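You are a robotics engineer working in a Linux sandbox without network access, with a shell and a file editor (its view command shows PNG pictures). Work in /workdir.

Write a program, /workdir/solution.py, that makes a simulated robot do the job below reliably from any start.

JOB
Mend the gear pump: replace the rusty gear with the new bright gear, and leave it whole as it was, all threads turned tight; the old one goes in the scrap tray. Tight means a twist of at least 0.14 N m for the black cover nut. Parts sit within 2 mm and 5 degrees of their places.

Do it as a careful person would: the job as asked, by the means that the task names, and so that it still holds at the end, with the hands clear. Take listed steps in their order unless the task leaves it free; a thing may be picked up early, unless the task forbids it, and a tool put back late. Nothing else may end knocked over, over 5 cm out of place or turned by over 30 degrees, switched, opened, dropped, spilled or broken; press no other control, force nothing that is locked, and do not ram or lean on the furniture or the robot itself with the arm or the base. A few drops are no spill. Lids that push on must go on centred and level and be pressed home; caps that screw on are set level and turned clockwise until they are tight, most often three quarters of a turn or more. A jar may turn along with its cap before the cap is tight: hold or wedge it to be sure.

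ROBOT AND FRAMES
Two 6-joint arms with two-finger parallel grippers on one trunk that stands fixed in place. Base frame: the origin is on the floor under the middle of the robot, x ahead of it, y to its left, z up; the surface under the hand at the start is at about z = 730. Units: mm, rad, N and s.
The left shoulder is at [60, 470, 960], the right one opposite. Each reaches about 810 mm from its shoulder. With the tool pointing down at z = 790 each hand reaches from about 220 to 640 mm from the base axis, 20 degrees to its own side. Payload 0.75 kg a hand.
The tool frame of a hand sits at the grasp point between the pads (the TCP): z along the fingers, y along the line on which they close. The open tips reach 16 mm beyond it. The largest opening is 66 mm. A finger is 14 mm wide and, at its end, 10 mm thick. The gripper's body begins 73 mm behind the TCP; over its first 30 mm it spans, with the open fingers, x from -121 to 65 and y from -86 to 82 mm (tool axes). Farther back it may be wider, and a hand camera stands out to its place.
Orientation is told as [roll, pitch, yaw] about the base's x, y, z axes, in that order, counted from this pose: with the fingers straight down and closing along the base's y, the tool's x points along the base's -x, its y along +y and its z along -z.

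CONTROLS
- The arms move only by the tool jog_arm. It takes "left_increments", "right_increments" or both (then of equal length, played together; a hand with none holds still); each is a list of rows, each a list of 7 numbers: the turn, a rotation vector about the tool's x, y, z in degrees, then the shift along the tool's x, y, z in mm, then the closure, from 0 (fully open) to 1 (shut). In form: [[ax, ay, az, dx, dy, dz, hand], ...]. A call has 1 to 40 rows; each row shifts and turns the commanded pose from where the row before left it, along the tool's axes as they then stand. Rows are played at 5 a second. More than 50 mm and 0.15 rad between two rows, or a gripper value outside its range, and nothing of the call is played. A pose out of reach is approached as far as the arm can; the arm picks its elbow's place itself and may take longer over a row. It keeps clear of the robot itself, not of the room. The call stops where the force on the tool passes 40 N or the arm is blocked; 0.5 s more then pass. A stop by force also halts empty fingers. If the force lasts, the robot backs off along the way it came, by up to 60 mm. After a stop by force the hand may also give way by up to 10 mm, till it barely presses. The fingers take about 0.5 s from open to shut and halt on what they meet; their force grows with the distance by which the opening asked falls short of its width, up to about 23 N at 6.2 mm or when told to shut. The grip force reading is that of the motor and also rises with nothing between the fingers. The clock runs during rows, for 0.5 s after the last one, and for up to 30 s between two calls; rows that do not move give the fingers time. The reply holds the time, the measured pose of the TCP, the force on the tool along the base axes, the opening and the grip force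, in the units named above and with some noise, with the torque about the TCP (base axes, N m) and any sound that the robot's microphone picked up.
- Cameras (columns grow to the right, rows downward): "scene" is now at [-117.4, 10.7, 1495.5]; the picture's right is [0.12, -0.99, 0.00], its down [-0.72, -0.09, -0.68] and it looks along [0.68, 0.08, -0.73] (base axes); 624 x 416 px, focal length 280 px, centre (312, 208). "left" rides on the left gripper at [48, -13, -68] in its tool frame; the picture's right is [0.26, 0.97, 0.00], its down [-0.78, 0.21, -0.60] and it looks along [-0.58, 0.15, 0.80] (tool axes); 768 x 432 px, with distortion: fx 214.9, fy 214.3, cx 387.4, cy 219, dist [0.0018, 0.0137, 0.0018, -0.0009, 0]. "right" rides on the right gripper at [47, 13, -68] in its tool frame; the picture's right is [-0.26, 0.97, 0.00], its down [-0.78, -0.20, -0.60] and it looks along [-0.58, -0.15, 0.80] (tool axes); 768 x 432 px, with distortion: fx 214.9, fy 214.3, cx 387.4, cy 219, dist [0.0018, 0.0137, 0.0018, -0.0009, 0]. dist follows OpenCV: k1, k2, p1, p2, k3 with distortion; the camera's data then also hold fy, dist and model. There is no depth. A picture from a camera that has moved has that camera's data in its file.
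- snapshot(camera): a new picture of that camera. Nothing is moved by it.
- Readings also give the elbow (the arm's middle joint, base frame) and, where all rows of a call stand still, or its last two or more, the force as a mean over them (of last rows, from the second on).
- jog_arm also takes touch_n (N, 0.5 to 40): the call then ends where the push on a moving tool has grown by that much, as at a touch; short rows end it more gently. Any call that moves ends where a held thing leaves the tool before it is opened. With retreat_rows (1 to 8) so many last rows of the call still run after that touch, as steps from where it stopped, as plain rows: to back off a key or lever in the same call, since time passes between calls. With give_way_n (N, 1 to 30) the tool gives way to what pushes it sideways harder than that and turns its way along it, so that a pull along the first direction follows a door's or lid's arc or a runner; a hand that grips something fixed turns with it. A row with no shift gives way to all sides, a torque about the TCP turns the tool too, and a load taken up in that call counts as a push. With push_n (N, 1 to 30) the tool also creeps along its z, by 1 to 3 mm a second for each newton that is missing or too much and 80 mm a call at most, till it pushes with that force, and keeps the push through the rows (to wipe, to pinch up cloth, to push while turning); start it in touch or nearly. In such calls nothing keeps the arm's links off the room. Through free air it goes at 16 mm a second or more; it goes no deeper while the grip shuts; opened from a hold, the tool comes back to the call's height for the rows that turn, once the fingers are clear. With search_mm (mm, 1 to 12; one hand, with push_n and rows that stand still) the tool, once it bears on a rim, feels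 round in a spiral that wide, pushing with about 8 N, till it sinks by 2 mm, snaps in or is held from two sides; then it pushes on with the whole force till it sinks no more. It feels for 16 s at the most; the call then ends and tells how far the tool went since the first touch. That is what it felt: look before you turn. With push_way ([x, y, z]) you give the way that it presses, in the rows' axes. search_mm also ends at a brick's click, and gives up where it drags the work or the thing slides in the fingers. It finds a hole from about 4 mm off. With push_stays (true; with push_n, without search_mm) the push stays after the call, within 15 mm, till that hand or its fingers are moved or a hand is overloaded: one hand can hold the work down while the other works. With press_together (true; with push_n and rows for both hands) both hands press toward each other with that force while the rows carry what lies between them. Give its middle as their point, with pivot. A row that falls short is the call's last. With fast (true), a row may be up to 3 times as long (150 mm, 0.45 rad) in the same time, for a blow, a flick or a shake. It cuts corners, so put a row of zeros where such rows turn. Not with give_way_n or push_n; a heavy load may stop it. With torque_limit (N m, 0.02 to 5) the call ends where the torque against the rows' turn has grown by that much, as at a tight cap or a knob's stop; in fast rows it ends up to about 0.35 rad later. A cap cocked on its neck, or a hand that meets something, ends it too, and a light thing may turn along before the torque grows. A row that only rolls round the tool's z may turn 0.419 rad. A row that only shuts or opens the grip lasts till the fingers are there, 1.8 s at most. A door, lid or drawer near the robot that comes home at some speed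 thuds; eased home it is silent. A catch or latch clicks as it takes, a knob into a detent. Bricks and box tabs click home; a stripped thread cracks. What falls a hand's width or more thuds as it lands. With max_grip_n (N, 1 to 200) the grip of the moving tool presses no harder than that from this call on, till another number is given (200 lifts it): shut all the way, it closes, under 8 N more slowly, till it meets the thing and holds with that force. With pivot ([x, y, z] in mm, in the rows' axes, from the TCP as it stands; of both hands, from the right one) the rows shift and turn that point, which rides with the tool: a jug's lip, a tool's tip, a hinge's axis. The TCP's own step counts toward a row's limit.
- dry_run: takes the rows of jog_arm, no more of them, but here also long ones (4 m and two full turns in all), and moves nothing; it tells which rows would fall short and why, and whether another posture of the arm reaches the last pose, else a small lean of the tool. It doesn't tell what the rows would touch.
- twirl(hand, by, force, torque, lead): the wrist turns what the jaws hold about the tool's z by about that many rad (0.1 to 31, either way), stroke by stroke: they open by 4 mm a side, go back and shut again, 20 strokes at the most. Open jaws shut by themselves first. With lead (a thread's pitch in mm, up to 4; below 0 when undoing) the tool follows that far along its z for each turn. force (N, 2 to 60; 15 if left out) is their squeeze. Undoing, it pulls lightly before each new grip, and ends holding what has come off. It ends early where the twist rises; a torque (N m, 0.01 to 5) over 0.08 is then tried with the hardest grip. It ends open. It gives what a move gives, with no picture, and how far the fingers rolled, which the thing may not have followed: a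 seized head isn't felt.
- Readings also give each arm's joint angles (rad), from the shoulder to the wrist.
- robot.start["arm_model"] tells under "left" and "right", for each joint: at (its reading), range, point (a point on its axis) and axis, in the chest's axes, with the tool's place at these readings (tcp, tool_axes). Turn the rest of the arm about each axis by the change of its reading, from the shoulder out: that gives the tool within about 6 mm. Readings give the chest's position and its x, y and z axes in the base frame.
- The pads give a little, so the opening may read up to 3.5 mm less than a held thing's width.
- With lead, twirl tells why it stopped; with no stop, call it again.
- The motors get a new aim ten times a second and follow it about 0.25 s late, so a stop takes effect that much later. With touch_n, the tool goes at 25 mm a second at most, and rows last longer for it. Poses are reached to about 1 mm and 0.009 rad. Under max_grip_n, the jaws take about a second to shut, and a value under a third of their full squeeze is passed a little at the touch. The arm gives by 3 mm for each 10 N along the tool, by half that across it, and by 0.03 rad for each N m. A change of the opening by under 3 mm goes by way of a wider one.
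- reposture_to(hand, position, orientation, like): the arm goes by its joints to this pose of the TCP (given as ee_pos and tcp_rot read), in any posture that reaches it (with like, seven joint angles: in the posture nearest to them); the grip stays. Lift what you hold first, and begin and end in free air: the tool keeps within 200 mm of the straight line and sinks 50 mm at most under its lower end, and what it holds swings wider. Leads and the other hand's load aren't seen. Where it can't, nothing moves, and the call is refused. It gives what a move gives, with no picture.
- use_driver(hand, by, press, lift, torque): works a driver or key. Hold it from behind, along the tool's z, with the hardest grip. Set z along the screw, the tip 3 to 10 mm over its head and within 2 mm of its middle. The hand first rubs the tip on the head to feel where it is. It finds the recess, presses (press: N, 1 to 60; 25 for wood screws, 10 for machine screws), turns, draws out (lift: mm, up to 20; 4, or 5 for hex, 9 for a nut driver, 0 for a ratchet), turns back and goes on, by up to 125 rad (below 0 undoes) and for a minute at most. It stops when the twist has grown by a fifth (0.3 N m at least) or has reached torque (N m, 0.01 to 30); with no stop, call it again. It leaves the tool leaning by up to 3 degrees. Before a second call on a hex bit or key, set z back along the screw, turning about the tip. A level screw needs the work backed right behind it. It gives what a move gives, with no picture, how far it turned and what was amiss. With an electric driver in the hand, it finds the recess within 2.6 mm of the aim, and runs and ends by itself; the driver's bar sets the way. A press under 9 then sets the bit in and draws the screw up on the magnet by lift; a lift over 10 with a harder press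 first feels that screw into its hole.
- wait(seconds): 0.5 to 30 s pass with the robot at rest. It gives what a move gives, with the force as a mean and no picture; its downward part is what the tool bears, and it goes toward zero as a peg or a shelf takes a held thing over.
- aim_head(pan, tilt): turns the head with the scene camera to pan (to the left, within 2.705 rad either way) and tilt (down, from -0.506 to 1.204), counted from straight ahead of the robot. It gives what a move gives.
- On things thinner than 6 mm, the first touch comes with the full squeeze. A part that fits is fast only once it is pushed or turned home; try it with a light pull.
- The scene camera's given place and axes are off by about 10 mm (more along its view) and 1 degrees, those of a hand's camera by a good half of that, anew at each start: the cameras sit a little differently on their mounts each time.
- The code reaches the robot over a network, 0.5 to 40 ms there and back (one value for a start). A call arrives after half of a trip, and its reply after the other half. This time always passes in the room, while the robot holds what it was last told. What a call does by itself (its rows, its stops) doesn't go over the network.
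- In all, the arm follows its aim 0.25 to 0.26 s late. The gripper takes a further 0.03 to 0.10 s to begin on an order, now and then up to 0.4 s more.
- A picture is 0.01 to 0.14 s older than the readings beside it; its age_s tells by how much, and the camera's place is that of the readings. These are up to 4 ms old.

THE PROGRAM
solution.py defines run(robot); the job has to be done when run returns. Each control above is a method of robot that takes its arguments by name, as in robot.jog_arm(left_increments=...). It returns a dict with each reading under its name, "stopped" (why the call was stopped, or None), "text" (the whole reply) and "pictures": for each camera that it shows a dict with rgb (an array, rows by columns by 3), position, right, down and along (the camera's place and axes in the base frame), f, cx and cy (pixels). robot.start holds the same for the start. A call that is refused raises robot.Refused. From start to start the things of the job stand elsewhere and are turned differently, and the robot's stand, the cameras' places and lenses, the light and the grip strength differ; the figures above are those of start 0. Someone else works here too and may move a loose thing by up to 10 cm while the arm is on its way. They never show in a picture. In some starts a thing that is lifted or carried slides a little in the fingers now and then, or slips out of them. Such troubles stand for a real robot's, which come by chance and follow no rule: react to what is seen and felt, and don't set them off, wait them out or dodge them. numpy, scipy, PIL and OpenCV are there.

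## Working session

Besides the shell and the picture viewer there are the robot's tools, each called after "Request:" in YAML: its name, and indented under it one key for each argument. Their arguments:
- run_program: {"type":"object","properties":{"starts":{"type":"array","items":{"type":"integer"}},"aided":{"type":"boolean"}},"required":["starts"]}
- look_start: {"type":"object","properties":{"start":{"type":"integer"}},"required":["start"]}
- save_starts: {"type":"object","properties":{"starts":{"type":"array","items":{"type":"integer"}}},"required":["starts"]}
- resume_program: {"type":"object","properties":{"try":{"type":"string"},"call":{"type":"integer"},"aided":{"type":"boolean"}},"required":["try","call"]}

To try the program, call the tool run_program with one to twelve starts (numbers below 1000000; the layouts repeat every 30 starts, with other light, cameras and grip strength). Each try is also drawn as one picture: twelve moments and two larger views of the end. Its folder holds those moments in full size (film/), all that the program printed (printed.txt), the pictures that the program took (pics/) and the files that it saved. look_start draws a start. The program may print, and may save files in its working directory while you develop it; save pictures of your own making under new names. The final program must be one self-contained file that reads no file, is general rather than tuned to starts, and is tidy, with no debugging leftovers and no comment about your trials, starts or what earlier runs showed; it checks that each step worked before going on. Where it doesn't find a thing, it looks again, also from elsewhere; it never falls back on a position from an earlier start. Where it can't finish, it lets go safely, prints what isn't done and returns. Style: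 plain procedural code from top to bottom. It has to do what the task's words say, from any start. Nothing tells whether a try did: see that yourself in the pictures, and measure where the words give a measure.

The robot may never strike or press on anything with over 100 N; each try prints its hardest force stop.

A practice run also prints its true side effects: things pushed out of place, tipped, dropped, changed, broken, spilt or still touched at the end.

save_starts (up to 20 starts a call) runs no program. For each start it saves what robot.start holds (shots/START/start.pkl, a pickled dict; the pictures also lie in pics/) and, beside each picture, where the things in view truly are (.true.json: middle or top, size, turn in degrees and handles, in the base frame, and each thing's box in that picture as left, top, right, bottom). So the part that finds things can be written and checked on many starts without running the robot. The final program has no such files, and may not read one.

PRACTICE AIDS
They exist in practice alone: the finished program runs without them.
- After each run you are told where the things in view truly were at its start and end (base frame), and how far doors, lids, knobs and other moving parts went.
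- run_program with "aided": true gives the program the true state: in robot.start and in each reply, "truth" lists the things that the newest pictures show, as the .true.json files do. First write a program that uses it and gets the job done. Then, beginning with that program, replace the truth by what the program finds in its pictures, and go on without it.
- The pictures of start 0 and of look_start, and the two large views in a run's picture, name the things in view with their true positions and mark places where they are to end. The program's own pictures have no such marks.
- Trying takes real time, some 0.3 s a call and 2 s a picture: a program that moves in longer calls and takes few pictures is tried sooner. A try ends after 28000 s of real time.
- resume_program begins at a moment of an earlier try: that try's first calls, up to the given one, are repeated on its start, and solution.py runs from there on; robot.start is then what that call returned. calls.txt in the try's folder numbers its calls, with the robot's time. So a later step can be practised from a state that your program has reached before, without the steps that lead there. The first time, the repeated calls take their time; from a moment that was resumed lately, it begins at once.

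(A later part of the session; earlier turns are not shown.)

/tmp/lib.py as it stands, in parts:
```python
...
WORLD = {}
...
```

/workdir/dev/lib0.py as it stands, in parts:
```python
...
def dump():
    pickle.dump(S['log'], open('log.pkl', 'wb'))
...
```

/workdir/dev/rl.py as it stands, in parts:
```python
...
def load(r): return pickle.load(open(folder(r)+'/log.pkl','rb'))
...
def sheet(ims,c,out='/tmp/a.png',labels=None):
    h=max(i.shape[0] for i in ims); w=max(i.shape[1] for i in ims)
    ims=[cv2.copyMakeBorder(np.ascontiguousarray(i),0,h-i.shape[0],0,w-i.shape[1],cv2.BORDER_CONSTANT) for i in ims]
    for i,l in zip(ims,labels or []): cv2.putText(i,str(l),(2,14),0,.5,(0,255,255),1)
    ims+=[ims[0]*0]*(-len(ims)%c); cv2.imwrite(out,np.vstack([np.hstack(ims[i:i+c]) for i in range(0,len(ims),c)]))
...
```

```bash
cd /workdir && cat > /tmp/l.py <<'E'
import sys; sys.path.insert(0,'/workdir/dev'); from rl import *
S=lib(); L=load('039_start307'); ims=[];lab=[]
for e in L:
    if 47<=e['n']<=68:
        print(e['n'],e['name'],e['args'].get('camera'),e['stack'])
        if e['name']=='snapshot':
            p=pic(S,e); 
            print('   ',{k:(np.linalg.inv(S.WORLD['pump'])@v)[:3,3].round() for k,v in S.WORLD['parts'].items()})
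            if e['n'] in (50,54,56,58): ims.append(p['rgb'][:,:,::-1].copy()); lab.append(e['n'])
sheet(ims,2,labels=lab)
E
python /tmp/l.py; cat src/b_see.py | sed -n 1,330p
```

```text
47 snapshot right ['job', 'mend', 'get_ready', 'learn_arm', 'look_at_pump', 'hand_picture', 'snap']
    {}
48 jog_arm None ['get_ready', 'survey', 'withdraw', 'travel', 'glide', 'play', 'send']
49 jog_arm None ['mend', 'get_ready', 'survey', 'withdraw', 'jaws', 'play', 'send']
50 snapshot scene ['main', 'job', 'mend', 'get_ready', 'survey', 'scene_picture', 'snap']
    {}
51 snapshot scene ['job', 'mend', 'get_ready', 'survey', 'spot_from_head', 'scene_picture', 'snap']
    {}
52 snapshot scene ['job', 'mend', 'get_ready', 'survey', 'spot_from_head', 'scene_picture', 'snap']
    {'tray': array([-101., -147.,  -47.])}
53 jog_arm None ['pick_up', 'look_round', 'arrives', 'travel', 'glide', 'play', 'send']
54 snapshot left ['mend', 'find_new_gear', 'bring_near', 'pick_up', 'look_round', 'hand_picture', 'snap']
    {'tray': array([-101., -147.,  -47.]), 'carton': array([242., 112., -47.]), 'new gear': array([242., 112., -27.])}
55 jog_arm None ['pick_up', 'look_round', 'arrives', 'travel', 'glide', 'play', 'send']
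56 snapshot left ['mend', 'find_new_gear', 'bring_near', 'pick_up', 'look_round', 'hand_picture', 'snap']
    {'tray': array([-101., -147.,  -47.]), 'carton': array([242., 112., -47.]), 'new gear': array([242., 112., -27.])}
57 jog_arm None ['pick_up', 'look_round', 'arrives', 'travel', 'glide', 'play', 'send']
58 snapshot left ['mend', 'find_new_gear', 'bring_near', 'pick_up', 'look_round', 'hand_picture', 'snap']
    {'tray': array([-101., -147.,  -47.]), 'carton': array([242., 112., -47.]), 'new gear': array([242., 112., -27.])}
59 jog_arm None ['pick_up', 'look_round', 'arrives', 'travel', 'glide', 'play', 'send']
60 snapshot left ['mend', 'find_new_gear', 'bring_near', 'pick_up', 'look_round', 'hand_picture', 'snap']
    {'tray': array([-101., -147.,  -47.]), 'carton': array([242., 112., -47.]), 'new gear': array([242., 112., -27.])}
61 jog_arm None ['pick_up', 'look_round', 'arrives', 'travel', 'glide', 'play', 'send']
62 snapshot left ['mend', 'find_new_gear', 'bring_near', 'pick_up', 'look_round', 'hand_picture', 'snap']
    {'tray': array([-101., -147.,  -47.]), 'carton': array([242., 112., -47.]), 'new gear': array([242., 112., -27.])}
63 jog_arm None ['pick_up', 'look_round', 'arrives', 'travel', 'glide', 'play', 'send']
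64 snapshot left ['mend', 'find_new_gear', 'bring_near', 'pick_up', 'look_round', 'hand_picture', 'snap']
    {'tray': array([-101., -147.,  -47.]), 'carton': array([242., 112., -47.]), 'new gear': array([242., 112., -27.])}
65 jog_arm None ['pick_up', 'close_in', 'arrives', 'travel', 'glide', 'play', 'send']
66 jog_arm None ['pick_up', 'close_in', 'arrives', 'travel', 'glide', 'play', 'send']
67 jog_arm None ['job', 'mend', 'unscrew', 'travel', 'glide', 'play', 'send']
68 snapshot left ['main', 'job', 'mend', 'unscrew', 'look_at_pump', 'hand_picture', 'snap']
    {'tray': array([-101., -147.,  -47.]), 'carton': array([242., 112., -47.]), 'new gear': array([101., 170., -29.])}

# ---------------------------------------------------------------- pictures

def snap(camera):
    picture = call('snapshot', camera=camera)['pictures'][camera]
    return dict(picture, image=np.asarray(picture['rgb'], np.float32))


def project(picture, points):
    depth = np.maximum(points[..., 2], 1e-3)
    x, y = points[..., 0] / depth, points[..., 1] / depth
    k1, k2, p1, p2, k3 = picture.get('dist', np.zeros(5))
    r2 = np.minimum(x * x + y * y, 9)
    s = 1 + r2 * (k1 + r2 * (k2 + r2 * k3))
    return np.stack([picture['f'] * (x * s + 2 * p1 * x * y + p2 * (r2 + 2 * x * x)) + picture['cx'],
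                     picture.get('fy', picture['f']) * (y * s + p1 * (r2 + 2 * y * y) + 2 * p2 * x * y) + picture['cy']], -1)


def sample(image, pixels):
    spots = pixels.reshape(-1, 2).astype(np.float32)
    count = len(spots)
    spots = np.vstack([spots, np.zeros((1000 - count % 1000, 2), np.float32)]).reshape(-1, 1000, 2)
    values = cv2.remap(image, spots[..., 0], spots[..., 1], cv2.INTER_LINEAR, borderMode=cv2.BORDER_REPLICATE)
    return values.reshape((-1,) + image.shape[2:])[:count].reshape(pixels.shape[:-1] + image.shape[2:])


def clear_of(mask, pixels, border=5):
    ok = ((pixels > border) & (pixels < np.array(mask.shape[::-1]) - border - 1)).all(-1)
    index = pixels.round().astype(int) * ok[..., None]
    return ok & (mask[index[..., 1], index[..., 0]] == 0)


def blot(mask, picture, points):
    """Mark the outline of a convex thing, given in the camera's axes."""
    points = points[points[:, 2] > 0.25 * np.hypot(points[:, 0], points[:, 1])]
    if len(points) > 2:
        cv2.fillConvexPoly(mask, cv2.convexHull(project(picture, points).round().astype(np.int32)), 1)


def plan_view(picture, view, centre, half, scale):
    """The picture laid on the level plane through a point: rows run along x, columns along y."""
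    ticks = np.arange(-half, half + scale / 2, scale)
    grid = np.stack(np.meshgrid(ticks, ticks, [0.0], indexing='ij'), -1)[:, :, 0] + centre
    points = put(view, grid)
    pixels = project(picture, points)
    seen = (points[..., 2] > 0.3 * norm(points[..., :2], axis=-1)) & clear_of(picture['hidden'], pixels, 2)
    return sample(picture['image'], pixels), seen, grid


def soft(x):
    return 1 / (1 + np.exp(-np.clip(x, -30, 30)))


def yellowness(c):
    return (np.minimum(c[..., 0], 1.3 * c[..., 1]) - c[..., 2]) / (c[..., 0] + 12)


def gold(c):
    return soft((yellowness(c) - 0.5) / 0.04)


def yellow(c):
    return soft(((c[..., 1] - c[..., 2]) / (c[..., 0] + 12) - 0.46) / 0.03)


def blue(c):
    return soft(((c[..., 2] - c[..., 0]) / (c[..., 2] + 12) - 0.35) / 0.05)


def red(c):
    return soft((c[..., 0] / (c[..., 1:].max(-1) + 8) - 2.1) / 0.1)


def teal(c):
    return soft((c[..., 2] / (c[..., 0] + 4) - 1.25) / 0.05) * (c[..., 2] < 1.55 * c[..., 1])


def brighter(a, b, ratio, spread):
    return soft((a.sum(-1) / (b.sum(-1) + 10) - ratio) / spread)


EDGES = {
    'any': lambda inner, outer: 1.0,
    'gold': lambda inner, outer: gold(inner) * (1 - gold(outer)),
    'blue': lambda inner, outer: blue(inner) * (1 - blue(outer)),
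    'red': lambda inner, outer: red(inner) * (1 - red(outer)),
    'wall': lambda inner, outer: blue(inner) + gold(inner),
    'dark': lambda inner, outer: brighter(outer, inner, 1.35, 0.08),
    'label': lambda inner, outer: 2 * soft((np.minimum(yellowness(inner), yellowness(outer)) - 0.35) / 0.04),
    'plate': lambda inner, outer: (soft((outer[..., 0] / (inner[..., 0] + 3) - 1.25) / 0.08)
                                   * (1 - gold(outer)) * (1 - blue(inner)) * (1 - blue(outer))),
}


def rounded_box(half_x, half_y, radius, step=3.5):
    """Points round a rectangle with round corners, and their outward normals."""
    points, normals = [], []
    for k, (corner, side) in enumerate(zip(((1, 1), (-1, 1), (-1, -1), (1, -1)), ((0, 1), (-1, 0), (0, -1), (1, 0)))):
        angles = (k + (np.arange(6 if radius else 0) + 0.5) / 6) * np.pi / 2
        normals.append(np.c_[np.cos(angles), np.sin(angles)])
        points.append(np.multiply(corner, (half_x - radius, half_y - radius)) + radius * normals[-1])
        length = (half_y if k % 2 else half_x) - max(radius, 1.5)
        along = np.linspace(-length, length, int(2 * length / step) + 2)
        points.append(np.multiply(side, (half_x, half_y)) + np.outer(along, (-side[1], side[0])))
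        normals.append(np.tile(side, (len(along), 1)))
    return np.vstack(points), np.vstack(normals)


def circle(radius, centre=(0, 0), count=16):
    angles = np.arange(count) * 2 * np.pi / count
    normals = np.c_[np.cos(angles), np.sin(angles)]
    return np.asarray(centre)[:2] + radius * normals, normals


def prism(shape, low, high):
    points = shape[0]
    return np.vstack([np.c_[points, np.full(len(points), z)] for z in (low, high)])


def silhouette(shape, low, high, eye):
    """Outline of an upright prism seen from above: points, tangents and outward directions."""
    points, normals = shape
    near = ((eye[:2] - points) * normals).sum(1) > 0
    return (np.c_[points, np.where(near, low, high)], np.c_[-normals[:, 1], normals[:, 0], np.zeros(len(points))],
            np.c_[normals, np.where(near, -1, 1) * (high > low)])


def face(shape, z):
    return silhouette(shape, z, z, np.zeros(3))


def hull(corners, view):
    """Outline of a convex thing from any side: points, tangents and outward directions."""
    seen = put(view, corners)
    ring = corners[cv2.convexHull(np.float32(seen[:, :2] / np.maximum(seen[:, 2:], 1)), returnPoints=False)[:, 0]]
    sides, step = np.roll(ring, -1, axis=0) - ring, np.ptp(corners, axis=0).sum() / 30
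    marks = [(k, share) for k, side in enumerate(sides) for count in [int(norm(side) / step + 0.7)]
             for share in (np.arange(count) + 1) / (count + 1)]
    points = np.array([ring[k] + share * sides[k] for k, share in marks])
    return points, np.array([sides[k] / norm(sides[k]) for k, _ in marks]), points - corners.mean(0)


def wall(shape, height, eye):
    """Outline of the part of a prism's wall that faces the eye: points, tangents and outward directions."""
    points, normals = shape
    near = ((eye[:2] - points) * normals).sum(1) > 0
    tangents = np.c_[-normals[:, 1], normals[:, 0], np.zeros(len(points))]
    lines = [(np.r_[points[k], z], tangents[k], (0, 0, z - height / 2)) for k in np.flatnonzero(near) for z in (0, height)]
    lines += [(np.r_[points[k], z], (0, 0, 1), np.r_[normals[k], 0])
              for k in np.flatnonzero(near != np.roll(near, 1)) for z in np.arange(2, height - 1, 2.0)]
    return [np.array(part, float) for part in zip(*lines)]


def moved(shape, by):
    return shape[0] + by, shape[1]


def joined(*shapes):
    return tuple(np.vstack(part) for part in zip(*shapes))


def repeated(points, normals, count):
    """A shape made of one piece, turned round its middle so many times."""
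    turns = [turn((0, 0, k * 2 * np.pi / count))[:2, :2].T for k in range(count)]
    normals = np.array(normals) / norm(normals, axis=1)[:, None]
    return joined(*[(np.array(points) @ r, normals @ r) for r in turns])


def edge_pixels(picture, view, points, tangents, outward):
    pixels = project(picture, put(view, points))
    along = project(picture, put(view, points + 0.05 * tangents)) - pixels
    normals = np.c_[along[:, 1], -along[:, 0]] / (norm(along, axis=1)[:, None] + 1e-12)
    out = project(picture, put(view, points + 0.05 * outward)) - pixels
    return pixels, normals * np.where((normals * out).sum(1) < 0, -1, 1)[:, None]


def edge_field(colours, seen):
    """Each pixel's edge as a complex number of twice its direction; strong edges have the length 1."""
    rows, columns = np.gradient(cv2.GaussianBlur(np.log(colours + 20), (0, 0), 1.1), axis=(0, 1))
    field = ((rows + 1j * columns) ** 2).sum(2)
    return (field * seen / (abs(field) + 0.002)).astype(np.complex64)


def match(picture, view, centre, half, scale, shape, yaws):
    """How well a flat shape's outline fits the picture's edges at each place of a level plane, and at which turn."""
    size = int(norm(shape[0], axis=1).max() / scale) + 2
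    colours, seen, grid = plan_view(picture, view, centre, half + size * scale, scale)
    field, scores = edge_field(colours, seen), []
    for yaw in yaws:
        spin = np.exp(1j * yaw)
        spots = shape[0] @ (1, 1j) * spin / scale
        kernel = np.zeros((2 * size + 1, 2 * size + 1), np.complex64)
        np.add.at(kernel, (spots.real.round().astype(int) + size, spots.imag.round().astype(int) + size),
                  (shape[1] @ (1, 1j) * spin) ** 2 / len(spots))
        scores.append(sum(cv2.filter2D(part(field).copy(), -1, part(kernel).copy()) for part in (np.real, np.imag)))
    scores, inside = np.array(scores), (slice(size, -size), slice(size, -size))
    return scores.max(0)[inside], np.array(yaws)[scores.argmax(0)][inside], grid[inside]


def peaks(score, size, least, most):
    found = (score == cv2.dilate(score, np.ones((size, size), np.uint8))) & (score > least)
    return np.argwhere(found)[np.argsort(-score[found])[:most]]


def patches(mask, grid):
    """Middle, direction, length, breadth and area of each patch of a plan view's mask."""
    for contour in cv2.findContours(mask.astype(np.uint8), cv2.RETR_EXTERNAL, cv2.CHAIN_APPROX_NONE)[0]:
        points = grid[contour[:, 0, 1], contour[:, 0, 0], :2].astype(np.float32)
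        middle, size, angle = cv2.minAreaRect(points)
        yaw = wrap(np.radians(angle) + (size[0] > size[1]) * np.pi / 2, np.pi)
        yield middle, yaw, max(size), min(size), cv2.contourArea(cv2.convexHull(points))


def opened(mask, size):
    return cv2.morphologyEx(mask.astype(np.uint8), cv2.MORPH_OPEN, np.ones((size, size), np.uint8))


def find_patch(picture, view, centre, half, colour, length, breadth, slack):
    """Middle and direction of the patch of that colour and size, or None. Its long side lies along y."""
    colours, seen, grid = plan_view(picture, view, centre, half, 2.0)
    found = [(abs(long - length) + abs(short - breadth), *middle, yaw)
             for middle, yaw, long, short, area in patches(opened((colour(colours) > 0.5) & seen, 3), grid)
             if area > 0.45 * length * breadth]
    if not found or min(found)[0] > slack:
        return None
    _, x, y, yaw = min(found)
    return flat(x, y, centre[2], yaw)


def find_edges(image, pixels, normals, reach, kind):
    steps = np.arange(-reach - 3, reach + 3.01, 0.5)
    across = np.c_[-normals[:, 1], normals[:, 0]]
    lines = pixels[:, None] + steps[None, :, None] * normals[:, None]
    profile = sum(sample(image, lines + k * across[:, None]) for k in (-1, 0, 1)) / 3
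    slope = 2 * norm(gaussian_filter1d(profile, 1.4, order=1, axis=1), axis=2)
    middle = slope[:, 6:-6]
    score = ((middle >= slope[:, 5:-7]) & (middle > slope[:, 7:-5])) * np.minimum(middle, 12)
    score = score * EDGES[kind](profile[:, 1:-11], profile[:, 11:-1]) * np.exp(-0.5 * (steps[6:-6] / reach) ** 2)
    best, each = score.argmax(1), np.arange(len(pixels))
    a, b, c = (slope[each, best + k] for k in (5, 6, 7))
    offset = steps[best + 6] + 0.5 * np.clip(0.5 * (a - c) / np.minimum(a - 2 * b + c, -1e-6), -1, 1)
    return pixels + offset[:, None] * normals, score[each, best] > 1.5


def fit_edges(picture, view, model, spread, reaches):
    """Refine a thing's pose in the camera. Gives the pose, its information matrix and the share of edges met."""
    first, tiny = view, np.array([0.01, 0.01, 0.01, 1e-4, 1e-4, 1e-4])
    for reach in reaches:
        found = []
        for kind, lines, mask in model(view):
            pixels, normals = edge_pixels(picture, view, *lines)
            edges, ok = find_edges(picture['image'], pixels, normals, reach, kind)
            seen = clear_of(mask, pixels) & (put(view, lines[0])[:, 2] > 15)
            ok &= clear_of(picture['hidden'], edges)
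            seen &= ok | (kind != 'label')    # the cover's underside has none
            found.append((lines[0][seen], edges[seen], normals[seen], ok[seen]))
        points, edges, normals, ok = (np.concatenate(part) for part in zip(*found))
        scale = max(0.4, reach / 5)
        for _ in range(4):
            miss = [((project(picture, put(view @ nudge(d), points)) - edges) * normals).sum(1)
                    for d in (np.zeros(6), *np.diag(tiny))]
            slopes = (np.array(miss[1:]) - miss[0]).T / tiny
            weight = ok / (scale ** 2 + miss[0] ** 2)
            info = slopes.T @ (slopes * weight[:, None])
            pull = slopes.T @ (weight * miss[0]) + six_of(inv(first) @ view) / spread ** 2
            view = view @ nudge(-np.linalg.solve(info + np.diag(1 / spread ** 2), pull))
    met = ok & (abs(miss[0]) < 0.8)
    #D picture['met'] = (points, edges, met)
    return view, info, met.sum() / max(len(met), 20)


# ---------------------------------------------------------------- the hands' cameras

def finger_lines(width):
    """The three edges of each finger that the hand's camera sees, in the tool's axes."""
    for side in (-1, 1):
        inner = side * (width / 2 - 0.06)
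        yield (8.5, inner + side * 2.08, 15.8), (0.201, side * 0.433, -1), np.arange(2, 34, 1.5), (1, side, 1)
        yield (8.5, inner, 15.8), (-1, 0, 0), np.linspace(2, 7.8, 8), (0, -0.3 * side, 1)
        yield (-1.3, inner, 15.8), (-0.363, side * 0.101, -1), np.arange(3, 44, 2.0), (-1, -side, 0)


def finger_edges(width):
    parts = [(start + np.outer(steps, way), np.tile(way, (len(steps), 1)), np.tile(out, (len(steps), 1)))
             for start, way, steps, out in finger_lines(width)]
    return [np.vstack(part) for part in zip(*parts)]


def hide_fingers(h, picture):
    mask = np.zeros(picture['image'].shape[:2], np.uint8)
    lines, steps = list(finger_lines(HAND[h]['width'])), np.arange(0, 75, 3.0)
    for side, outer, inner in ((-1, lines[0], lines[2]), (1, lines[3], lines[5])):
        points = np.vstack([start + np.outer(steps, way) for start, way, _, _ in (outer, inner)])
        points = put(inv(HAND[h]['mount']), points)
        pixels = project(picture, points[points[:, 2] > 0.3 * norm(points[:, :2], axis=1)])
        pixels = np.vstack([pixels, pixels[0] + (300 * side, 400), pixels[0] + (500 * side, 60)])
        cv2.fillConvexPoly(mask, cv2.convexHull(pixels.round().astype(np.int32)), 1)
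    picture['hidden'] = cv2.dilate(mask, np.ones((7, 7), np.uint8))


def hand_picture(h):
    picture = snap(h)
    hide_fingers(h, picture)
    return picture


def locate_camera(h, shots):
    """Find where the camera sits on the hand from pictures of the fingers at known openings."""
    side = 1 if h == 'left' else -1
    axes = Rot.from_matrix([[0.256 * side, -0.776, -0.577], [0.967, 0.205 * side, 0.153 * side], [0, -0.597, 0.803]])
    usual = frame((46.4, -12.5 * side, -67.6), axes.as_matrix())
    best = np.zeros(3)
    for step, count in ((2.4, 8), (0.8, 3)):
        ticks = np.arange(-count, count + 1) * step
        trials, score = best + np.stack(np.meshgrid(ticks, ticks, ticks), -1).reshape(-1, 3), 0
        for picture, width in shots:
            grey = cv2.GaussianBlur(np.log(picture['image'].mean(2) + 10), (0, 0), 1.5)
            lines = [part[::2] for part in finger_edges(width)]
            normals = edge_pixels(picture, inv(usual), *lines)[1] * (2 + step)
            pixels = project(picture, (lines[0][None] - (usual[:3, 3] + trials)[:, None]) @ usual[:3, :3])
            score = score + np.clip(sample(grey, pixels + normals) - sample(grey, pixels - normals), -0.3, 0.7).mean(1)
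        best = trials[score.argmax()]
    guess = np.r_[best, 0, 0, 0]

    def mount(x):
        return frame(usual[:3, 3] + x[:3], turn(x[3:]) @ usual[:3, :3])

    for reach in (5, 3, 2):
        found = []
        for picture, width in shots:
```

View /tmp/a.png

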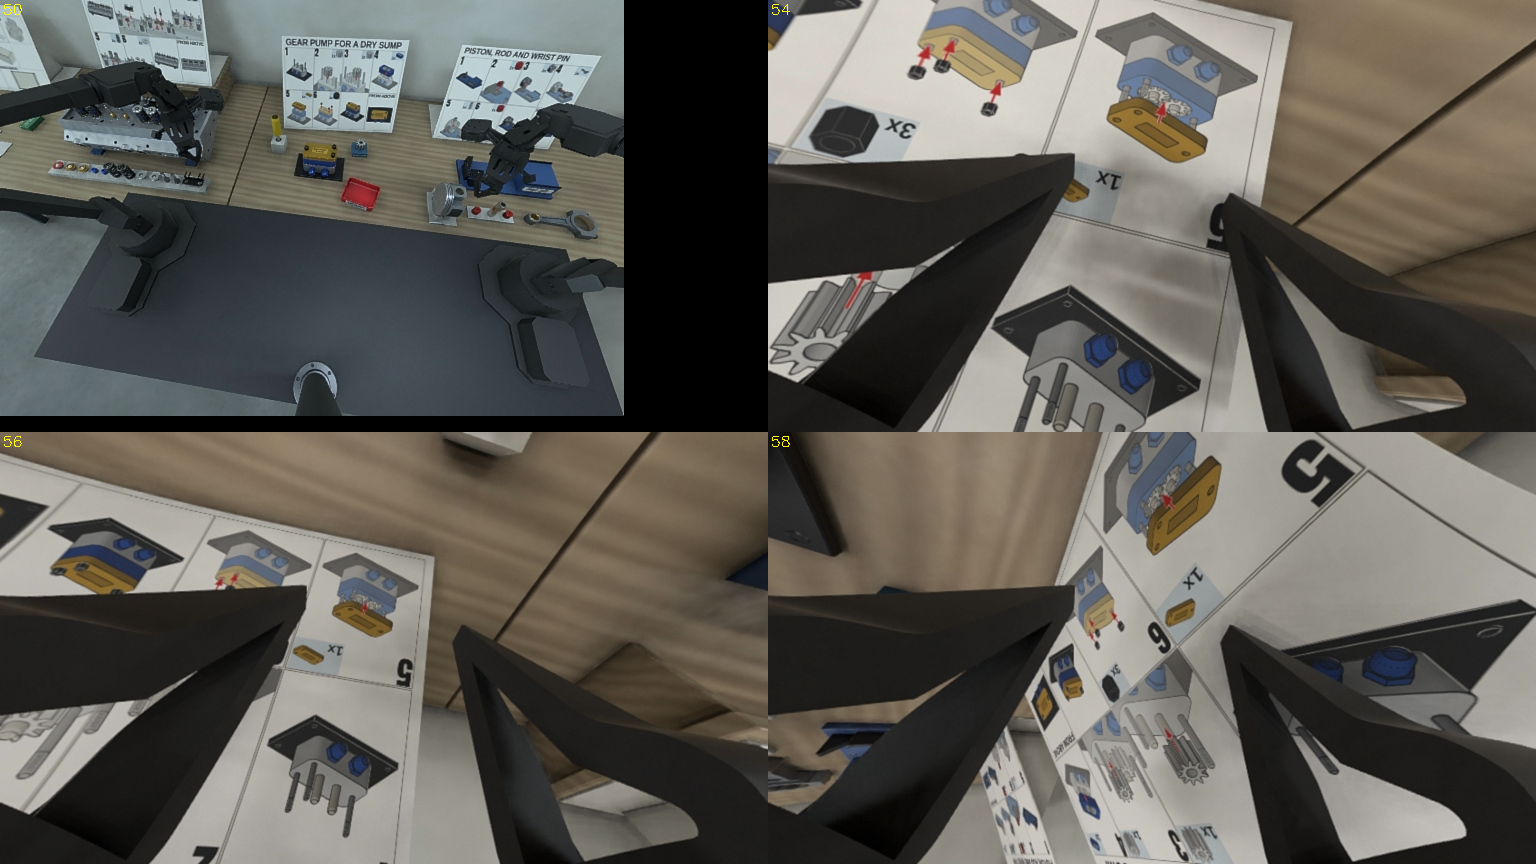

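```bash
cd /workdir && sed -n 330,672p src/b_see.py
```

```text
        for picture, width in shots:
            lines = finger_edges(width)
            pixels, normals = edge_pixels(picture, inv(mount(guess)), *lines)
            found.append((picture, lines[0], normals, *find_edges(picture['image'], pixels, normals, reach, 'dark')))

        def misses(x):
            return np.concatenate([((project(picture, put(inv(mount(x)), points)) - edges) * normals).sum(1)[ok]
                                   for picture, points, normals, edges, ok in found]) / 0.25

        guess = robust_fit(misses, guess, np.array([8, 8, 8, 0.005, 0.005, 0.005]))
    HAND[h]['mount'] = HAND[h]['finger mount'] = mount(guess)
    return (abs(misses(guess)) < 3).sum() / sum(len(part[1]) for part in found)


# ---------------------------------------------------------------- the pump and its parts
# The pump's frame lies in the top face of its body, under the middle of the cover, with y towards the single stud.
# A part's frame lies in the middle of its foot.

TABLE = -47.3
HOUSING_TOP = 28.1
COVER_TOP = 43.7
SHAFT_TOP = 35.5
STUD_TOP = 54.0
STUDS = np.array([(0.0, 45.5), (-17.5, -43.5), (17.5, -43.5)])
SHAFTS = np.array([(0.0, -16.5), (0.0, 15.5)])
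TOOTH = np.pi / 5

OUTLINE = rounded_box(28.85, 55.5, 13)
PLATE = moved(rounded_box(49.8, 84.9, 0, 4.5), (-0.15, -0.4))
LABEL = moved(rounded_box(10.05, 25.15, 0), (0.1, 1.45))
RIM = rounded_box(45, 55, 12)
HOLES = joined(*[circle(4.5, stud, 12) for stud in STUDS])
POCKET = joined(*[[part[side * circle(1, count=32)[1][:, 1] > -0.7] for part in circle(19.75, shaft, 32)]
                  for side, shaft in zip((-1, 1), SHAFTS)])
HEXAGON = repeated([(y, 6.5) for y in (-2.6, -1.3, 0, 1.3, 2.6)], [(0, 1)] * 5, 6)
TEETH = repeated([(side * x, y) for side in (-1, 1) for x, y in ((2.12, 13.5), (2.0, 15), (1.72, 16.5), (1.15, 18))] + [(0, 19.0)],
                 [(side, y) for side in (-1, 1) for y in (0.05, 0.17, 0.3, 0.42)] + [(0, 1)], 10)

KINDS = {
    'nut': dict(shape=circle(7.5, count=6), height=11.0, half=(7.5, 7.5), turns=6, opening=24, grip=(0, 0, 18.0), pads=11),
    'gear': dict(shape=TEETH, height=28.0, half=(19, 19), turns=10, opening=54, grip=(0, 0, 22.0), pads=8),
    'housing': dict(shape=OUTLINE, height=28.1, half=(29, 55.5), turns=1, opening=66, grip=(0, -3, 22.0), pads=0),
    'cover': dict(shape=OUTLINE, height=15.6, half=(29, 55.5), turns=1, opening=66, grip=(0, -3, 18.0), pads=0),
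    'tray': dict(shape=RIM, height=28.0, half=(47, 57), turns=2),
    'carton': dict(shape=rounded_box(28, 28, 2), height=20.0, half=(30, 30), turns=4),
}


def kind_of(name):
    return name.split()[-1]


def middle_of(name, pose):
    return put(pose, (0, 0, KINDS[kind_of(name)]['height'] / 2))


def corners_of(name, pose):
    kind = KINDS[kind_of(name)]
    return put(pose, prism(kind['shape'], 0, kind['height']))


def foot_of(name, pose):
    """The point under a part's middle, at the height of its lowest corner."""
    return np.r_[middle_of(name, pose)[:2], corners_of(name, pose)[:, 2].min()]


def flip(name):
    """A part's frame as taken from its other face."""
    return frame((0, 0, KINDS[kind_of(name)]['height']), turn((0, np.pi, 0)))


def on_side(name):
    """The pose of a part that lies on its side at the origin, with its faces towards x and -x."""
    pose = frame(axes=turn((0, -np.pi / 2, 0)) @ turn((0, 0, np.pi / 6 * (kind_of(name) == 'nut'))))
    return shifted(pose, -foot_of(name, pose))


def period(name):
    return 2 * np.pi / KINDS[kind_of(name)]['turns']


def part_model(kind, picture):
    height, mask = KINDS[kind]['height'], picture['hidden']

    def model(view):
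        eye = inv(view)[:3, 3]
        if kind == 'nut':
            return [('dark', silhouette(HEXAGON, 0, height, eye), mask)]
        if kind == 'gear':
            return [('any', face(TEETH, height), mask)]
        if kind == 'tray':
            return [('red', face(RIM, height), mask)]
        if kind == 'housing':
            inner = joined(HOLES, POCKET)
            return [('blue', silhouette(OUTLINE, 0, height, eye), mask), ('blue', face((inner[0], -inner[1]), height), mask)]
        return [('gold', silhouette(OUTLINE, 0, height, eye), mask), ('label', face(LABEL, height), mask),
                ('dark', face(HOLES, height), mask)]
    return model


def gear_guesses(picture, view, centre, half):
    scale = 0.5 if half < 30 else 0.75
    score, yaws, grid = match(picture, view, centre + (0, 0, 28), half, scale, TEETH, np.arange(12) * TOOTH / 12)
    return [(score[i, j], flat(*grid[i, j, :2], centre[2], yaws[i, j])) for i, j in peaks(score, 41, 0.25, 4)]


def dark_spots(picture, view, centre, half):
    """Middles of the dark patches of a nut's size, also where they touch a shadow or a seam."""
    colours, seen, grid = plan_view(picture, view, centre + (0, 0, 5.5), half + 20, 0.75)
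    grey, spots = colours.max(2), []
    for darkness, size in ((0.5, 3), (0.5, 9), (0.3, 3)) if seen.any() else ():
        for middle, _, long, short, area in patches(opened((grey < darkness * np.percentile(grey[seen], 70)) & seen, size), grid):
            if 11 < short and long < 30 and area > 100 and all(norm(np.subtract(middle, spot)) > 4 for spot in spots):
                spots.append(middle)
    return spots


def guesses(kind, picture, view, centre, half):
    """Rough poses, each with its score, at which such a part may stand on the level plane through a point."""
    if kind == 'gear':
        return gear_guesses(picture, view, centre, half)
    if kind == 'nut':
        return [(1, flat(*spot, centre[2], yaw)) for spot in dark_spots(picture, view, centre, half) for yaw in np.radians([0, 15, 30, 45])]
    top = centre + (0, 0, KINDS[kind]['height'])
    shape, colour = {'cover': (joined(OUTLINE, LABEL), gold), 'housing': (joined(OUTLINE, POCKET), blue), 'tray': (RIM, red)}[kind]
    score, yaws, grid = match(picture, view, top, half, 1.5, shape, np.arange(48) * np.pi / 48)
    colours, seen, _ = plan_view(picture, view, top, half, 1.5)
    score = score * np.minimum(cv2.blur(colour(colours) * seen, (41, 41)), 0.25)
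    return [(score[i, j], flat(*grid[i, j, :2], centre[2], yaws[i, j] + flip))
            for i, j in peaks(score, 21, 0.03, 2) for flip in (0, np.pi)]


def is_rusty(picture, view):
    teeth = np.vstack([circle(radius, count=10)[0] for radius in (11, 13, 15)]) @ turn((0, 0, TOOTH / 2))[:2, :2]
    colour = np.median(sample(picture['image'], project(picture, put(view, np.c_[teeth, np.full(30, 28)]))), axis=0)
    return colour[0] > 1.17 * colour[1]


def refined(name, picture, view, rough, spread):
    """Those of some rough poses that the part's edges bear out, each after the share of edges met, the best first."""
    kind, found = kind_of(name), []
    for guess in rough:
        seen, _, share = fit_edges(picture, view @ guess, part_model(kind, picture), spread,
                                   {'gear': (2, 2, 2), 'nut': (4, 2, 2)}.get(kind, (10, 6, 4, 2, 2)))
        pose = inv(view) @ seen
        if share > 0.6 and (kind != 'gear' or tilt_of(pose) > 0.2 or is_rusty(picture, seen) == (name == 'old gear')):
            found.append((share, pose))
    return sorted(found, key=lambda item: -item[0])


def see_part(name, picture, view, centre, half):
    """Poses at which a part stands upright on the level plane through a point."""
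    kind = kind_of(name)
    spread = np.array([4, 4, 0.5, 0.004, 0.004, 0.3] if kind == 'nut' else [4, 4, 1.5, 0.004, 0.004, 0.08])
    rough = [pose for _, pose in guesses(kind, picture, view, centre, half)]
    return [(share, flat(*pose[:3, 3], yaw_of(pose))) for share, pose in refined(name, picture, view, rough, spread)]


def likely_places(kind, picture, view, centre, half):
    """Where a level plane shows a slab's colour, or edges as dense as those of a gear's teeth."""
    colours, seen, grid = plan_view(picture, view, centre, half + 15, 1.0)
    if kind == 'gear':
        signs = abs(edge_field(colours, seen)) * (1 - blue(colours)) * (1 - gold(colours)) * (1 - red(colours))
    else:
        signs = (gold if kind == 'cover' else blue)(colours) * seen
    score = cv2.GaussianBlur(signs.astype(np.float32), (0, 0), KINDS[kind]['half'][1] * 0.45)
    return [grid[i, j] for i, j in peaks(score, 35, 0.25, 6 if kind == 'gear' else 2)]


def see_tumbled(name, picture, view, centre, half):
    """Poses at which a part lies askew, with its middle near the level plane through a point."""
    kind, rough = kind_of(name), []
    eye, height = inv(view)[:3, 3], KINDS[kind]['height']
    for place in likely_places(kind, picture, view, centre, half):
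        for tilt in np.radians([0, 22, 45] if kind == 'gear' else [0, 17, 34]):
            for heading in np.linspace(0, 2 * np.pi, int(20 * np.sin(tilt)) + 1, endpoint=False):
                plane = frame(place, turn(tilt * np.array([np.cos(heading), np.sin(heading), 0]))) @ flat(0, 0, -height / 2)
                if plane[:3, 2] @ (eye - place) > 0.45 * norm(eye - place):
                    rough += [(score, plane @ pose) for score, pose in guesses(kind, picture, view @ plane, np.zeros(3), 30)]
    rough = [pose for _, pose in sorted(rough, key=lambda item: -item[0])[:24]]
    found = refined(name, picture, view, rough, np.array([5, 5, 8, 0.15, 0.15, 0.08]))
    return [(share, pose) for share, pose in found if share > (0.78 if kind == 'gear' else 0.66)]


def see_on_side(name, picture, view, centre, half):
    """Poses at which a nut or a slab lies on its side on the level plane through a point."""
    kind, side, found = kind_of(name), on_side(name), []

    def outline(view):
        return [('dark' if kind == 'nut' else 'gold', hull(corners_of(name, side), view), picture['hidden'])]

    def rims(view):    # a face that is seen at a slant mirrors what is round it
        points, *ways = wall(OUTLINE, KINDS[kind]['height'], inv(view @ side)[:3, 3])
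        return [('wall', [put(side, points)] + [way @ side[:3, :3].T for way in ways], picture['hidden'])]

    if kind == 'nut':
        places, reaches = dark_spots(picture, view, centre, half), (4, 2, 2)
    else:
        places, reaches = likely_places(kind, picture, view, centre + (0, 0, 43), half), (16, 10, 6, 4, 2, 2)
    for place in places:
        for model in {'nut': [outline], 'housing': [rims], 'cover': [outline, rims]}[kind]:
            for heading in np.arange(12) * np.pi / 12:
                seen, _, share = fit_edges(picture, view @ flat(*place[:2], centre[2], heading), model,
                                           np.array([10, 10, 0.5, 0.004, 0.004, 0.3]), reaches)
                pose = inv(view) @ seen
                if share > (0.8 if kind == 'nut' else 0.74):
                    found.append((share, flat(*pose[:3, 3], yaw_of(pose)) @ side))
    return found


def see_lying(picture, view, centre, half):
    """Poses at which a gear may lie on its side on a level plane: blocks of parallel ribs that end on every side."""
    colours, seen, grid = plan_view(picture, view, centre + (0, 0, 19), half + 30, 1.0)
    field = edge_field(colours, seen) * (1 - blue(colours)) * (1 - gold(colours)) * (1 - red(colours))
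    rows, columns = np.mgrid[-32:33:2, -32:33:2]
    headings, scores = np.arange(36) * np.pi / 36, []
    for heading in headings:
        along, across = rows * np.cos(heading) + columns * np.sin(heading), columns * np.cos(heading) - rows * np.sin(heading)
        boxes = [soft(2 * np.minimum(length - abs(along - a), breadth - abs(across - b))) for a, b, length, breadth in
                 ((0, 9, 14, 10), (0, -9, 14, 10), (22, 0, 5, 19), (-22, 0, 5, 19), (0, 27, 14, 4), (0, -27, 14, 4))]
        ribs = cv2.pyrDown(np.maximum(-(field * np.complex64(np.exp(-2j * heading))).real, 0) ** 2)
        means = [cv2.filter2D(ribs, -1, box / box.sum()) for box in boxes]
        scores.append(np.sqrt(np.maximum(means[0] * means[1], 0)) - 0.6 * np.maximum(*means[2:4]) - 0.3 * np.maximum(*means[4:]))
    scores, found = np.array(scores), []
    for i, j in peaks(scores.max(0), 17, 0.2, 4):
        pose = flat(*grid[2 * i, 2 * j], headings[scores[:, i, j].argmax()])
        eye = inv(view @ pose)[:3, 3]
        found.append((scores[:, i, j].max(), pose @ flat(14 * eye[0] / eye[2], 0, -19) @ on_side('gear')))
    return found


def is_face_down(h):
    """Whether the held cover shows the two bores of its underside."""
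    picture, view = hand_picture(h), inv(HAND[h]['mount']) @ HAND[h]['held']
    bores, plain = (sample(picture['image'], project(picture, put(view, face(shape, 15.6)[0])))[:, 0]
                    for shape in (joined(*[circle(2.5, shaft) for shaft in SHAFTS]), rounded_box(18, 28, 0)))
    #D say('bores', np.percentile(bores, 70) / np.median(plain), truth('cover'))
    return np.percentile(bores, 70) < 0.75 * np.median(plain)


def see_load(h, picture):
    """Where the held part now is in the hand, or None. It may have slid towards the finger tips."""
    hand, best = HAND[h], None
    kind = kind_of(hand['load'])
    spread = np.array([0.8, 0.8, 1.2, 0.03, 0.03, 0.03] if kind == 'nut' else [2.5, 2.5, 2.5, 0.05, 0.05, 0.06])
    side = flip(kind) if (inv(hand['held']) @ hand['mount'])[2, 3] < 0 else np.eye(4)
    for slide in (0, 2, 4, -2, 6, 8, -4, 10, 12, 14, 16, 18, 20, 22, -7, -10, -13, -16):
        guess = inv(hand['mount']) @ shifted(hand['held'], (0, 0, slide)) @ side
        seen, _, share = fit_edges(picture, guess, part_model(kind, picture), spread, (4, 3, 2, 2))
        if share > (0.77 if slide and kind == 'nut' else 0.55) and (best is None or share > best[0] + 0.08):
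            best = share, hand['mount'] @ seen @ side
        if share > 0.85:
            break
    #D say('load', hand['load'], best and best[0], best and six_of(best[1] @ inv(hand['held']))[3:] * 57.3, best and best[1][:3, 3])


def load_mask(h, picture):
    hand, mask = HAND[h], np.zeros_like(picture['hidden'])
    if hand['load']:
        kind = KINDS[kind_of(hand['load'])]
        shape = rounded_box(kind['half'][0] + 2, kind['half'][1] + 2, min(kind['half'][0], 15))
        blot(mask, picture, put(inv(hand['mount']) @ hand['held'], prism(shape, -6, kind['height'] + 1)))
    return mask


def pump_model(picture):
    on = WORLD['on pump']

    def model(view):
        eye, parts = inv(view)[:3, 3], []
        posts = picture['hidden'].copy()
        for stud in STUDS:
            blot(posts, picture, put(view, prism(circle(8.5 if 'cover' in on else 5, stud), HOUSING_TOP * ('housing' in on) + 15.6 * ('cover' in on), STUD_TOP + 2)))
        block = posts.copy()
        blot(block, picture, put(view, prism(rounded_box(30.5, 57, 13), TABLE + 8, COVER_TOP if 'housing' in on else 0)))
        parts.append(('plate', silhouette(PLATE, TABLE, TABLE + 8, eye), block))
        if 'housing' in on:
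            lines = silhouette(OUTLINE, 0, HOUSING_TOP, eye)
            parts.append(('blue', [part[(lines[0][:, 2] == 0) | ('cover' not in on)] for part in lines], posts))
        if 'cover' in on:
            parts.append(('gold', silhouette(OUTLINE, HOUSING_TOP, COVER_TOP, eye), posts))
            parts.append(('label', face(LABEL, COVER_TOP), posts))
        return parts
    return model


def camera(h):
    return tool(h) @ HAND[h]['mount']


def calibrate():
    """Fit both arms' joint offsets, the cameras' seats and the pump's place to all views of the pump so far."""
    hands = [(h, hand) for h, hand in HAND.items() if hand['views']]

    def misses(x):
        pump, parts = inv(flat(*(WORLD['pump guess'] + x[:4]))), []
        for (h, hand), own in zip(hands, x[4:].reshape(-1, 12)):
            mount = nudge(own[6:]) @ hand['finger mount']
            parts += [whiten @ six_of(pump @ forward(h, q + own[:6]) @ mount @ view) for q, view, whiten in hand['views']]
        return np.concatenate(parts)

    spread = np.r_[30, 30, 1.5, 0.1, ([0.05] * 6 + [0.5, 0.3, 0.7, 0.004, 0.004, 0.004]) * len(hands)]
    guess = np.concatenate([six_of(WORLD['pump'])[[0, 1, 2, 5]] - WORLD['pump guess']]
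                           + [np.r_[hand['offsets'], six_of(hand['mount'] @ inv(hand['finger mount']))] for _, hand in hands])
    x = robust_fit(misses, guess, spread, 12 if len(hands[-1][1]['views']) < 4 else 4)
    WORLD['pump'] = flat(*(WORLD['pump guess'] + x[:4]))
    for (_, hand), own in zip(hands, x[4:].reshape(-1, 12)):
        hand.update(offsets=own[:6], mount=nudge(own[6:]) @ hand['finger mount'], fix=np.eye(4))


def look_at_pump(h, rough=False, learn=False):
    """Take a picture and correct the hand's pose by where the pump is seen, if it is."""
    hand, picture = HAND[h], hand_picture(h)
    picture['hidden'] |= load_mask(h, picture)
    view = inv(camera(h)) @ WORLD['pump']
    if rough:
        cover = find_patch(picture, view, np.array([0, 0, COVER_TOP]), 130, gold, 113, 63, 50)
        if cover is None:
            return
        view = view @ cover @ flat(0, 0, -COVER_TOP)
        for model in (lambda v: pump_model(picture)(v)[1:3], pump_model(picture)):
            view = fit_edges(picture, view, model, np.array([10, 10, 10, 0.06, 0.06, 0.06]), (15, 10, 6, 4, 3))[0]
    if learn:
        view, info, share = fit_edges(picture, view, pump_model(picture), np.array([3, 3, 3, 0.02, 0.02, 0.02]), (7, 4, 2, 2))
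    else:
        view, info, share = fit_edges(picture, view, pump_model(picture), np.array([0.6, 0.6, 0.6, 0.003, 0.003, 0.003]), (3, 2, 2))
    #D say('pump view', h, share)
    if share < (0.68 if learn else 0.4):
        return
    lever = inv(WORLD['pump']) @ tool(h)
    swing = np.eye(6)
    swing[:3, 3:] = np.cross(lever[:3, 3] + (0, 0, 60), np.eye(3)).T
    wobble = swing @ np.diag(np.array([0.3, 0.3, 0.5, 0.002, 0.002, 0.002]) ** 2) @ swing.T
    blur = 4 * inv(info + np.diag(1 / np.array([30, 30, 30, 0.3, 0.3, 0.3]) ** 2))
    if learn:
        hand['views'].append((hand['q'], view, inv(np.linalg.cholesky(blur + wobble))))
        calibrate()
    hand['fix'] = np.eye(4)
    seen = six_of(inv(WORLD['pump']) @ camera(h) @ view)
    hand['fix'] = WORLD['pump'] @ inv(nudge(2 * wobble @ np.linalg.solve(2 * wobble + blur, seen))) @ inv(WORLD['pump'])
    #D say('   seen', seen * U, np.degrees(hand['offsets']), six_of(WORLD['pump']))
```

```bash
cd /workdir && cat dev/hook.py; ls shots | wc -l; ls shots/0 shots/0/pics; python - <<'E'
import json
d=json.load(open('/workdir/shots/0/pics/000_scene.true.json'))
for t in (d if isinstance(d,list) else d.get('things',d)): print(str(t)[:220])
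E
```

```text
# ---- development hook
import pickle, zlib, base64, traceback, time as _time, copy
np.set_printoptions(precision=2, suppress=True, linewidth=200)
LOG = []; COUNT = [0]; NOTES = []
_call = call
def call(name, **args):
    reply = _call(name, **args); COUNT[0] += 1
    r = {k: v for k, v in reply.items() if k != 'pictures'}
    if reply.get('pictures'):
        r['pictures'] = {c: {k: (cv2.imencode('.jpg', np.asarray(v), [cv2.IMWRITE_JPEG_QUALITY, 97, cv2.IMWRITE_JPEG_SAMPLING_FACTOR, cv2.IMWRITE_JPEG_SAMPLING_FACTOR_444])[1] if k == 'rgb' else v) for k, v in p.items()} for c, p in reply['pictures'].items()}
    LOG.append(dict(n=COUNT[0], name=name, args=args, reply=r, stack=[f.name for f in traceback.extract_stack()[-8:-1]],
                    state=pickle.dumps(({h: {k: v for k, v in d.items() if k != 'views'} for h, d in HAND.items()}, {k: v for k, v in WORLD.items() if k != 'bench'})) if name == 'snapshot' else None,
                    aim={h: HAND[h].get('aim') for h in HAND}, tool={h: tool(h) for h in HAND}))
    return reply
def say(*a):
    NOTES.append('%d: ' % COUNT[0] + ' '.join(str(np.round(x, 2)) if isinstance(x, (float, np.floating)) else str(x) for x in a))
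def mark(name):
    pickle.dump((HAND, WORLD, COUNT[0]), open('mark_%s.pkl' % name, 'wb')); say('MARK', name)
def restore(robot, blob):
    hands, world, COUNT[0] = pickle.loads(zlib.decompress(base64.b64decode(blob)))
    LINK['robot'] = robot; WORLD.clear(); WORLD.update(world)
    for h in HAND: HAND[h].clear(); HAND[h].update(hands[h])
    note(robot.start)
def run(robot):
    t0 = _time.process_time()
    try:
        if RESUME: restore(robot, RESUME)
        LOG.append(dict(n=0,name='start',args={},reply={'truth':robot.start.get('truth')},stack=[],state=None)); truth('x')
        main(robot)
    except Exception:
        say(traceback.format_exc()); print(traceback.format_exc()[-600:])
    finally:
        pickle.dump(LOG, open('log.pkl', 'wb')); open('notes.txt', 'w').write('\n'.join(NOTES) + '\n')
        print('calls', COUNT[0], 'cpu', round(_time.process_time() - t0))
U=np.array([1,1,1,57.3,57.3,57.3])
def rel(h='left'):
    m=inv(WORLD['pump'])@tool(h); return np.r_[m[:3,3],np.degrees(Rot.from_matrix(m[:3,:3]@DOWN).as_rotvec())]
def truth(name):
    key={'new gear':'bright gear','old gear':'rusty gear','cover':'pump cover'}.get(name,name.split()[-1])
    for e in LOG[::-1]:
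        if e['reply'].get('truth'):
            t=e['reply']['truth']; t=t['things'] if isinstance(t,dict) else t
            for x in t:
                if x['name'].endswith('gear housing') and 'P' not in TRUE: TRUE['P']=np.array(x['centre'])-(0,0,14.7)
            return ['%s y%d t%d'%((np.array(x['centre'])-TRUE.get('P',0)).round().astype(int).tolist(),x.get('yaw'),x.get('tilt',0)) for x in t if 'centre' in x and x['name'].endswith(key)]
TRUE={}
30
shots/0:
pics
start.pkl

shots/0/pics:
000_left.json
000_left.png
000_left.true.json
000_right.json
000_right.png
000_right.true.json
000_scene.json
000_scene.png
000_scene.true.json
{'name': 'bright gear', 'centre': [484.0, -128.0, 764.0], 'size': [38.0, 37.0, 28.0], 'yaw': -99.0, 'tilt': 0, 'foot_top_z': [750.0, 778.0], 'box': [364, 219, 376, 233]}
{'name': 'blue gear housing', 'centre': [425.0, 70.0, 792.0], 'size': [111.0, 58.0, 28.0], 'yaw': -90.0, 'tilt': 0, 'foot_top_z': [778.0, 806.0], 'box': [291, 230, 327, 241]}
{'name': 'gold pump cover', 'centre': [425.0, 70.0, 814.0], 'size': [111.0, 58.0, 15.0], 'yaw': -90.0, 'tilt': 0, 'foot_top_z': [806.0, 821.0], 'box': [290, 216, 327, 236]}
{'name': 'black cover nut', 'centre': [425.0, 116.0, 827.0], 'size': [13.0, 15.0, 11.0], 'yaw': -90.0, 'tilt': 0, 'foot_top_z': [821.0, 832.0]}
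{'name': 'black cover nut', 'centre': [407.0, 27.0, 827.0], 'size': [13.0, 15.0, 11.0], 'yaw': -90.0, 'tilt': 0, 'foot_top_z': [821.0, 832.0]}
{'name': 'black cover nut', 'centre': [442.0, 27.0, 827.0], 'size': [13.0, 15.0, 11.0], 'yaw': -90.0, 'tilt': 0, 'foot_top_z': [821.0, 832.0]}
{'name': 'scrap tray', 'top': [334.0, -110.0, 734.0], 'size': [104.0, 84.0], 'yaw': 162.0}
{'name': 'yellow nut driver', 'centre': [495.0, 230.0, 804.0], 'size': [29.0, 29.0, 148.0], 'yaw': -90.0, 'tilt': 0, 'foot_top_z': [730.0, 878.0], 'box': [256, 190, 267, 216]}
{'name': 'scrap tray', 'centre': [334.0, -110.0, 744.0], 'size': [110.0, 90.0, 28.0], 'yaw': 162.0, 'tilt': 0, 'foot_top_z': [730.0, 758.0], 'box': [346, 247, 385, 289]}
{'name': 'forged piston', 'centre': [315.0, -341.0, 791.0], 'size': [59.0, 102.0, 102.0], 'yaw': -90.0, 'tilt': 0, 'foot_top_z': [740.0, 842.0], 'box': [434, 252, 471, 291]}
{'name': 'gear carton', 'centre': [484.0, -128.0, 740.0], 'size': [55.0, 55.0, 20.0], 'yaw': -99.0, 'tilt': 0, 'foot_top_z': [730.0, 750.0], 'box': [360, 221, 378, 240]}
{'name': 'black guide plate', 'centre': [293.0, 478.0, 764.0], 'size': [70.0, 44.0, 12.0], 'yaw': -90.0, 'tilt': 0, 'foot_top_z': [758.0, 770.0], 'box': [157, 253, 183, 269]}
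```

```bash
cd /workdir && cat > dev/cartons.py <<'E'
import sys; sys.path.insert(0,'/workdir/dev'); from rl import *
S=lib()
cache='/tmp/surveys.pkl'
if not os.path.exists(cache):
    out=[]
    for d in sorted(glob.glob('/workdir/runs/0*')):
        if not os.path.exists(d+'/log.pkl'): continue
        try: L=load(d)
        except Exception as x: continue
        es=[e for e in L if e['name']=='snapshot' and 'survey' in e['stack'] and e['args']['camera']=='scene']
        if not es: continue
        tr=None
        for e in es:
            t=e['reply'].get('truth')
            if t: tr=t['things'] if isinstance(t,dict) else t
        out.append((os.path.basename(d),es[-1],tr))
    pickle.dump(out,open(cache,'wb'))
D=pickle.load(open(cache,'rb')); print(len(D))
E
python dev/cartons.py; python - <<'E'
import json,glob,numpy as np
for s in range(30):
    d=json.load(open('/workdir/shots/%d/pics/000_scene.true.json'%s)); d=d if isinstance(d,list) else d['things']
    g=lambda n:[np.round(t['centre'][:2]).astype(int).tolist() for t in d if t['name']==n and 'centre' in t]
    print(s,g('blue gear housing'),g('gear carton') or g('bright gear'),g('scrap tray'),end=' | ' if s%2==0 else '\n')
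E
```

```text
0 [[425, 70]] [[484, -128]] [[334, -110]] | 1 [[425, 71]] [[407, -144]] [[328, 8]]
2 [[425, 70]] [[444, -81]] [[309, -153]] | 3 [[475, 170]] [[553, 39]] [[410, -31]]
4 [[475, 120]] [[417, -73]] [[575, -168]] | 5 [[425, 71]] [[441, -162]] [[266, -136]]
6 [[425, 71]] [[475, -93]] [[273, -126]] | 7 [[425, 70]] [[521, -64]] [[326, -78]]
8 [[425, 70]] [[441, -87]] [[302, -140]] | 9 [[475, 70]] [[500, -129]] [[312, -56]]
10 [[425, 71]] [[462, -58]] [[265, -79]] | 11 [[425, 70]] [[506, -58]] [[277, -77]]
12 [[475, 120]] [[504, -35]] [[384, -86]] | 13 [[425, 71]] [[490, -140]] [[291, -27]]
14 [[425, 121]] [[418, -117]] [[326, 7]] | 15 [[425, 121]] [[490, -50]] [[352, -34]]
16 [[425, 71]] [[533, -61]] [[307, -74]] | 17 [[425, 121]] [[434, -61]] [[292, 13]]
18 [[425, 70]] [[443, -150]] [[324, -104]] | 19 [[425, 70]] [[483, -134]] [[355, -181]]
20 [[425, 70]] [[439, -98]] [[310, -70]] | 21 [[425, 71]] [[465, -138]] [[333, -137]]
22 [[425, 70]] [[444, -166]] [[281, -35]] | 23 [[425, 70]] [[426, -109]] [[317, -141]]
24 [[425, 71]] [[431, -120]] [[310, -114]] | 25 [[475, 120]] [[473, -19]] [[298, 54]]
26 [[425, 71]] [[452, -100]] [[309, -163]] | 27 [[425, 70]] [[485, -79]] [[330, -89]]
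28 [[425, 71]] [[455, -113]] [[302, -125]] | 29 [[425, 120]] [[434, -95]] [[273, -38]]Traceback (most recent call last):
  File "/workdir/dev/cartons.py", line 10, in <module>
    es=[e for e in L if e['name']=='snapshot' and 'survey' in e['stack'] and e['args']['camera']=='scene']
                        ~^^^^^^^^
TypeError: tuple indices must be integers or slices, not str
```

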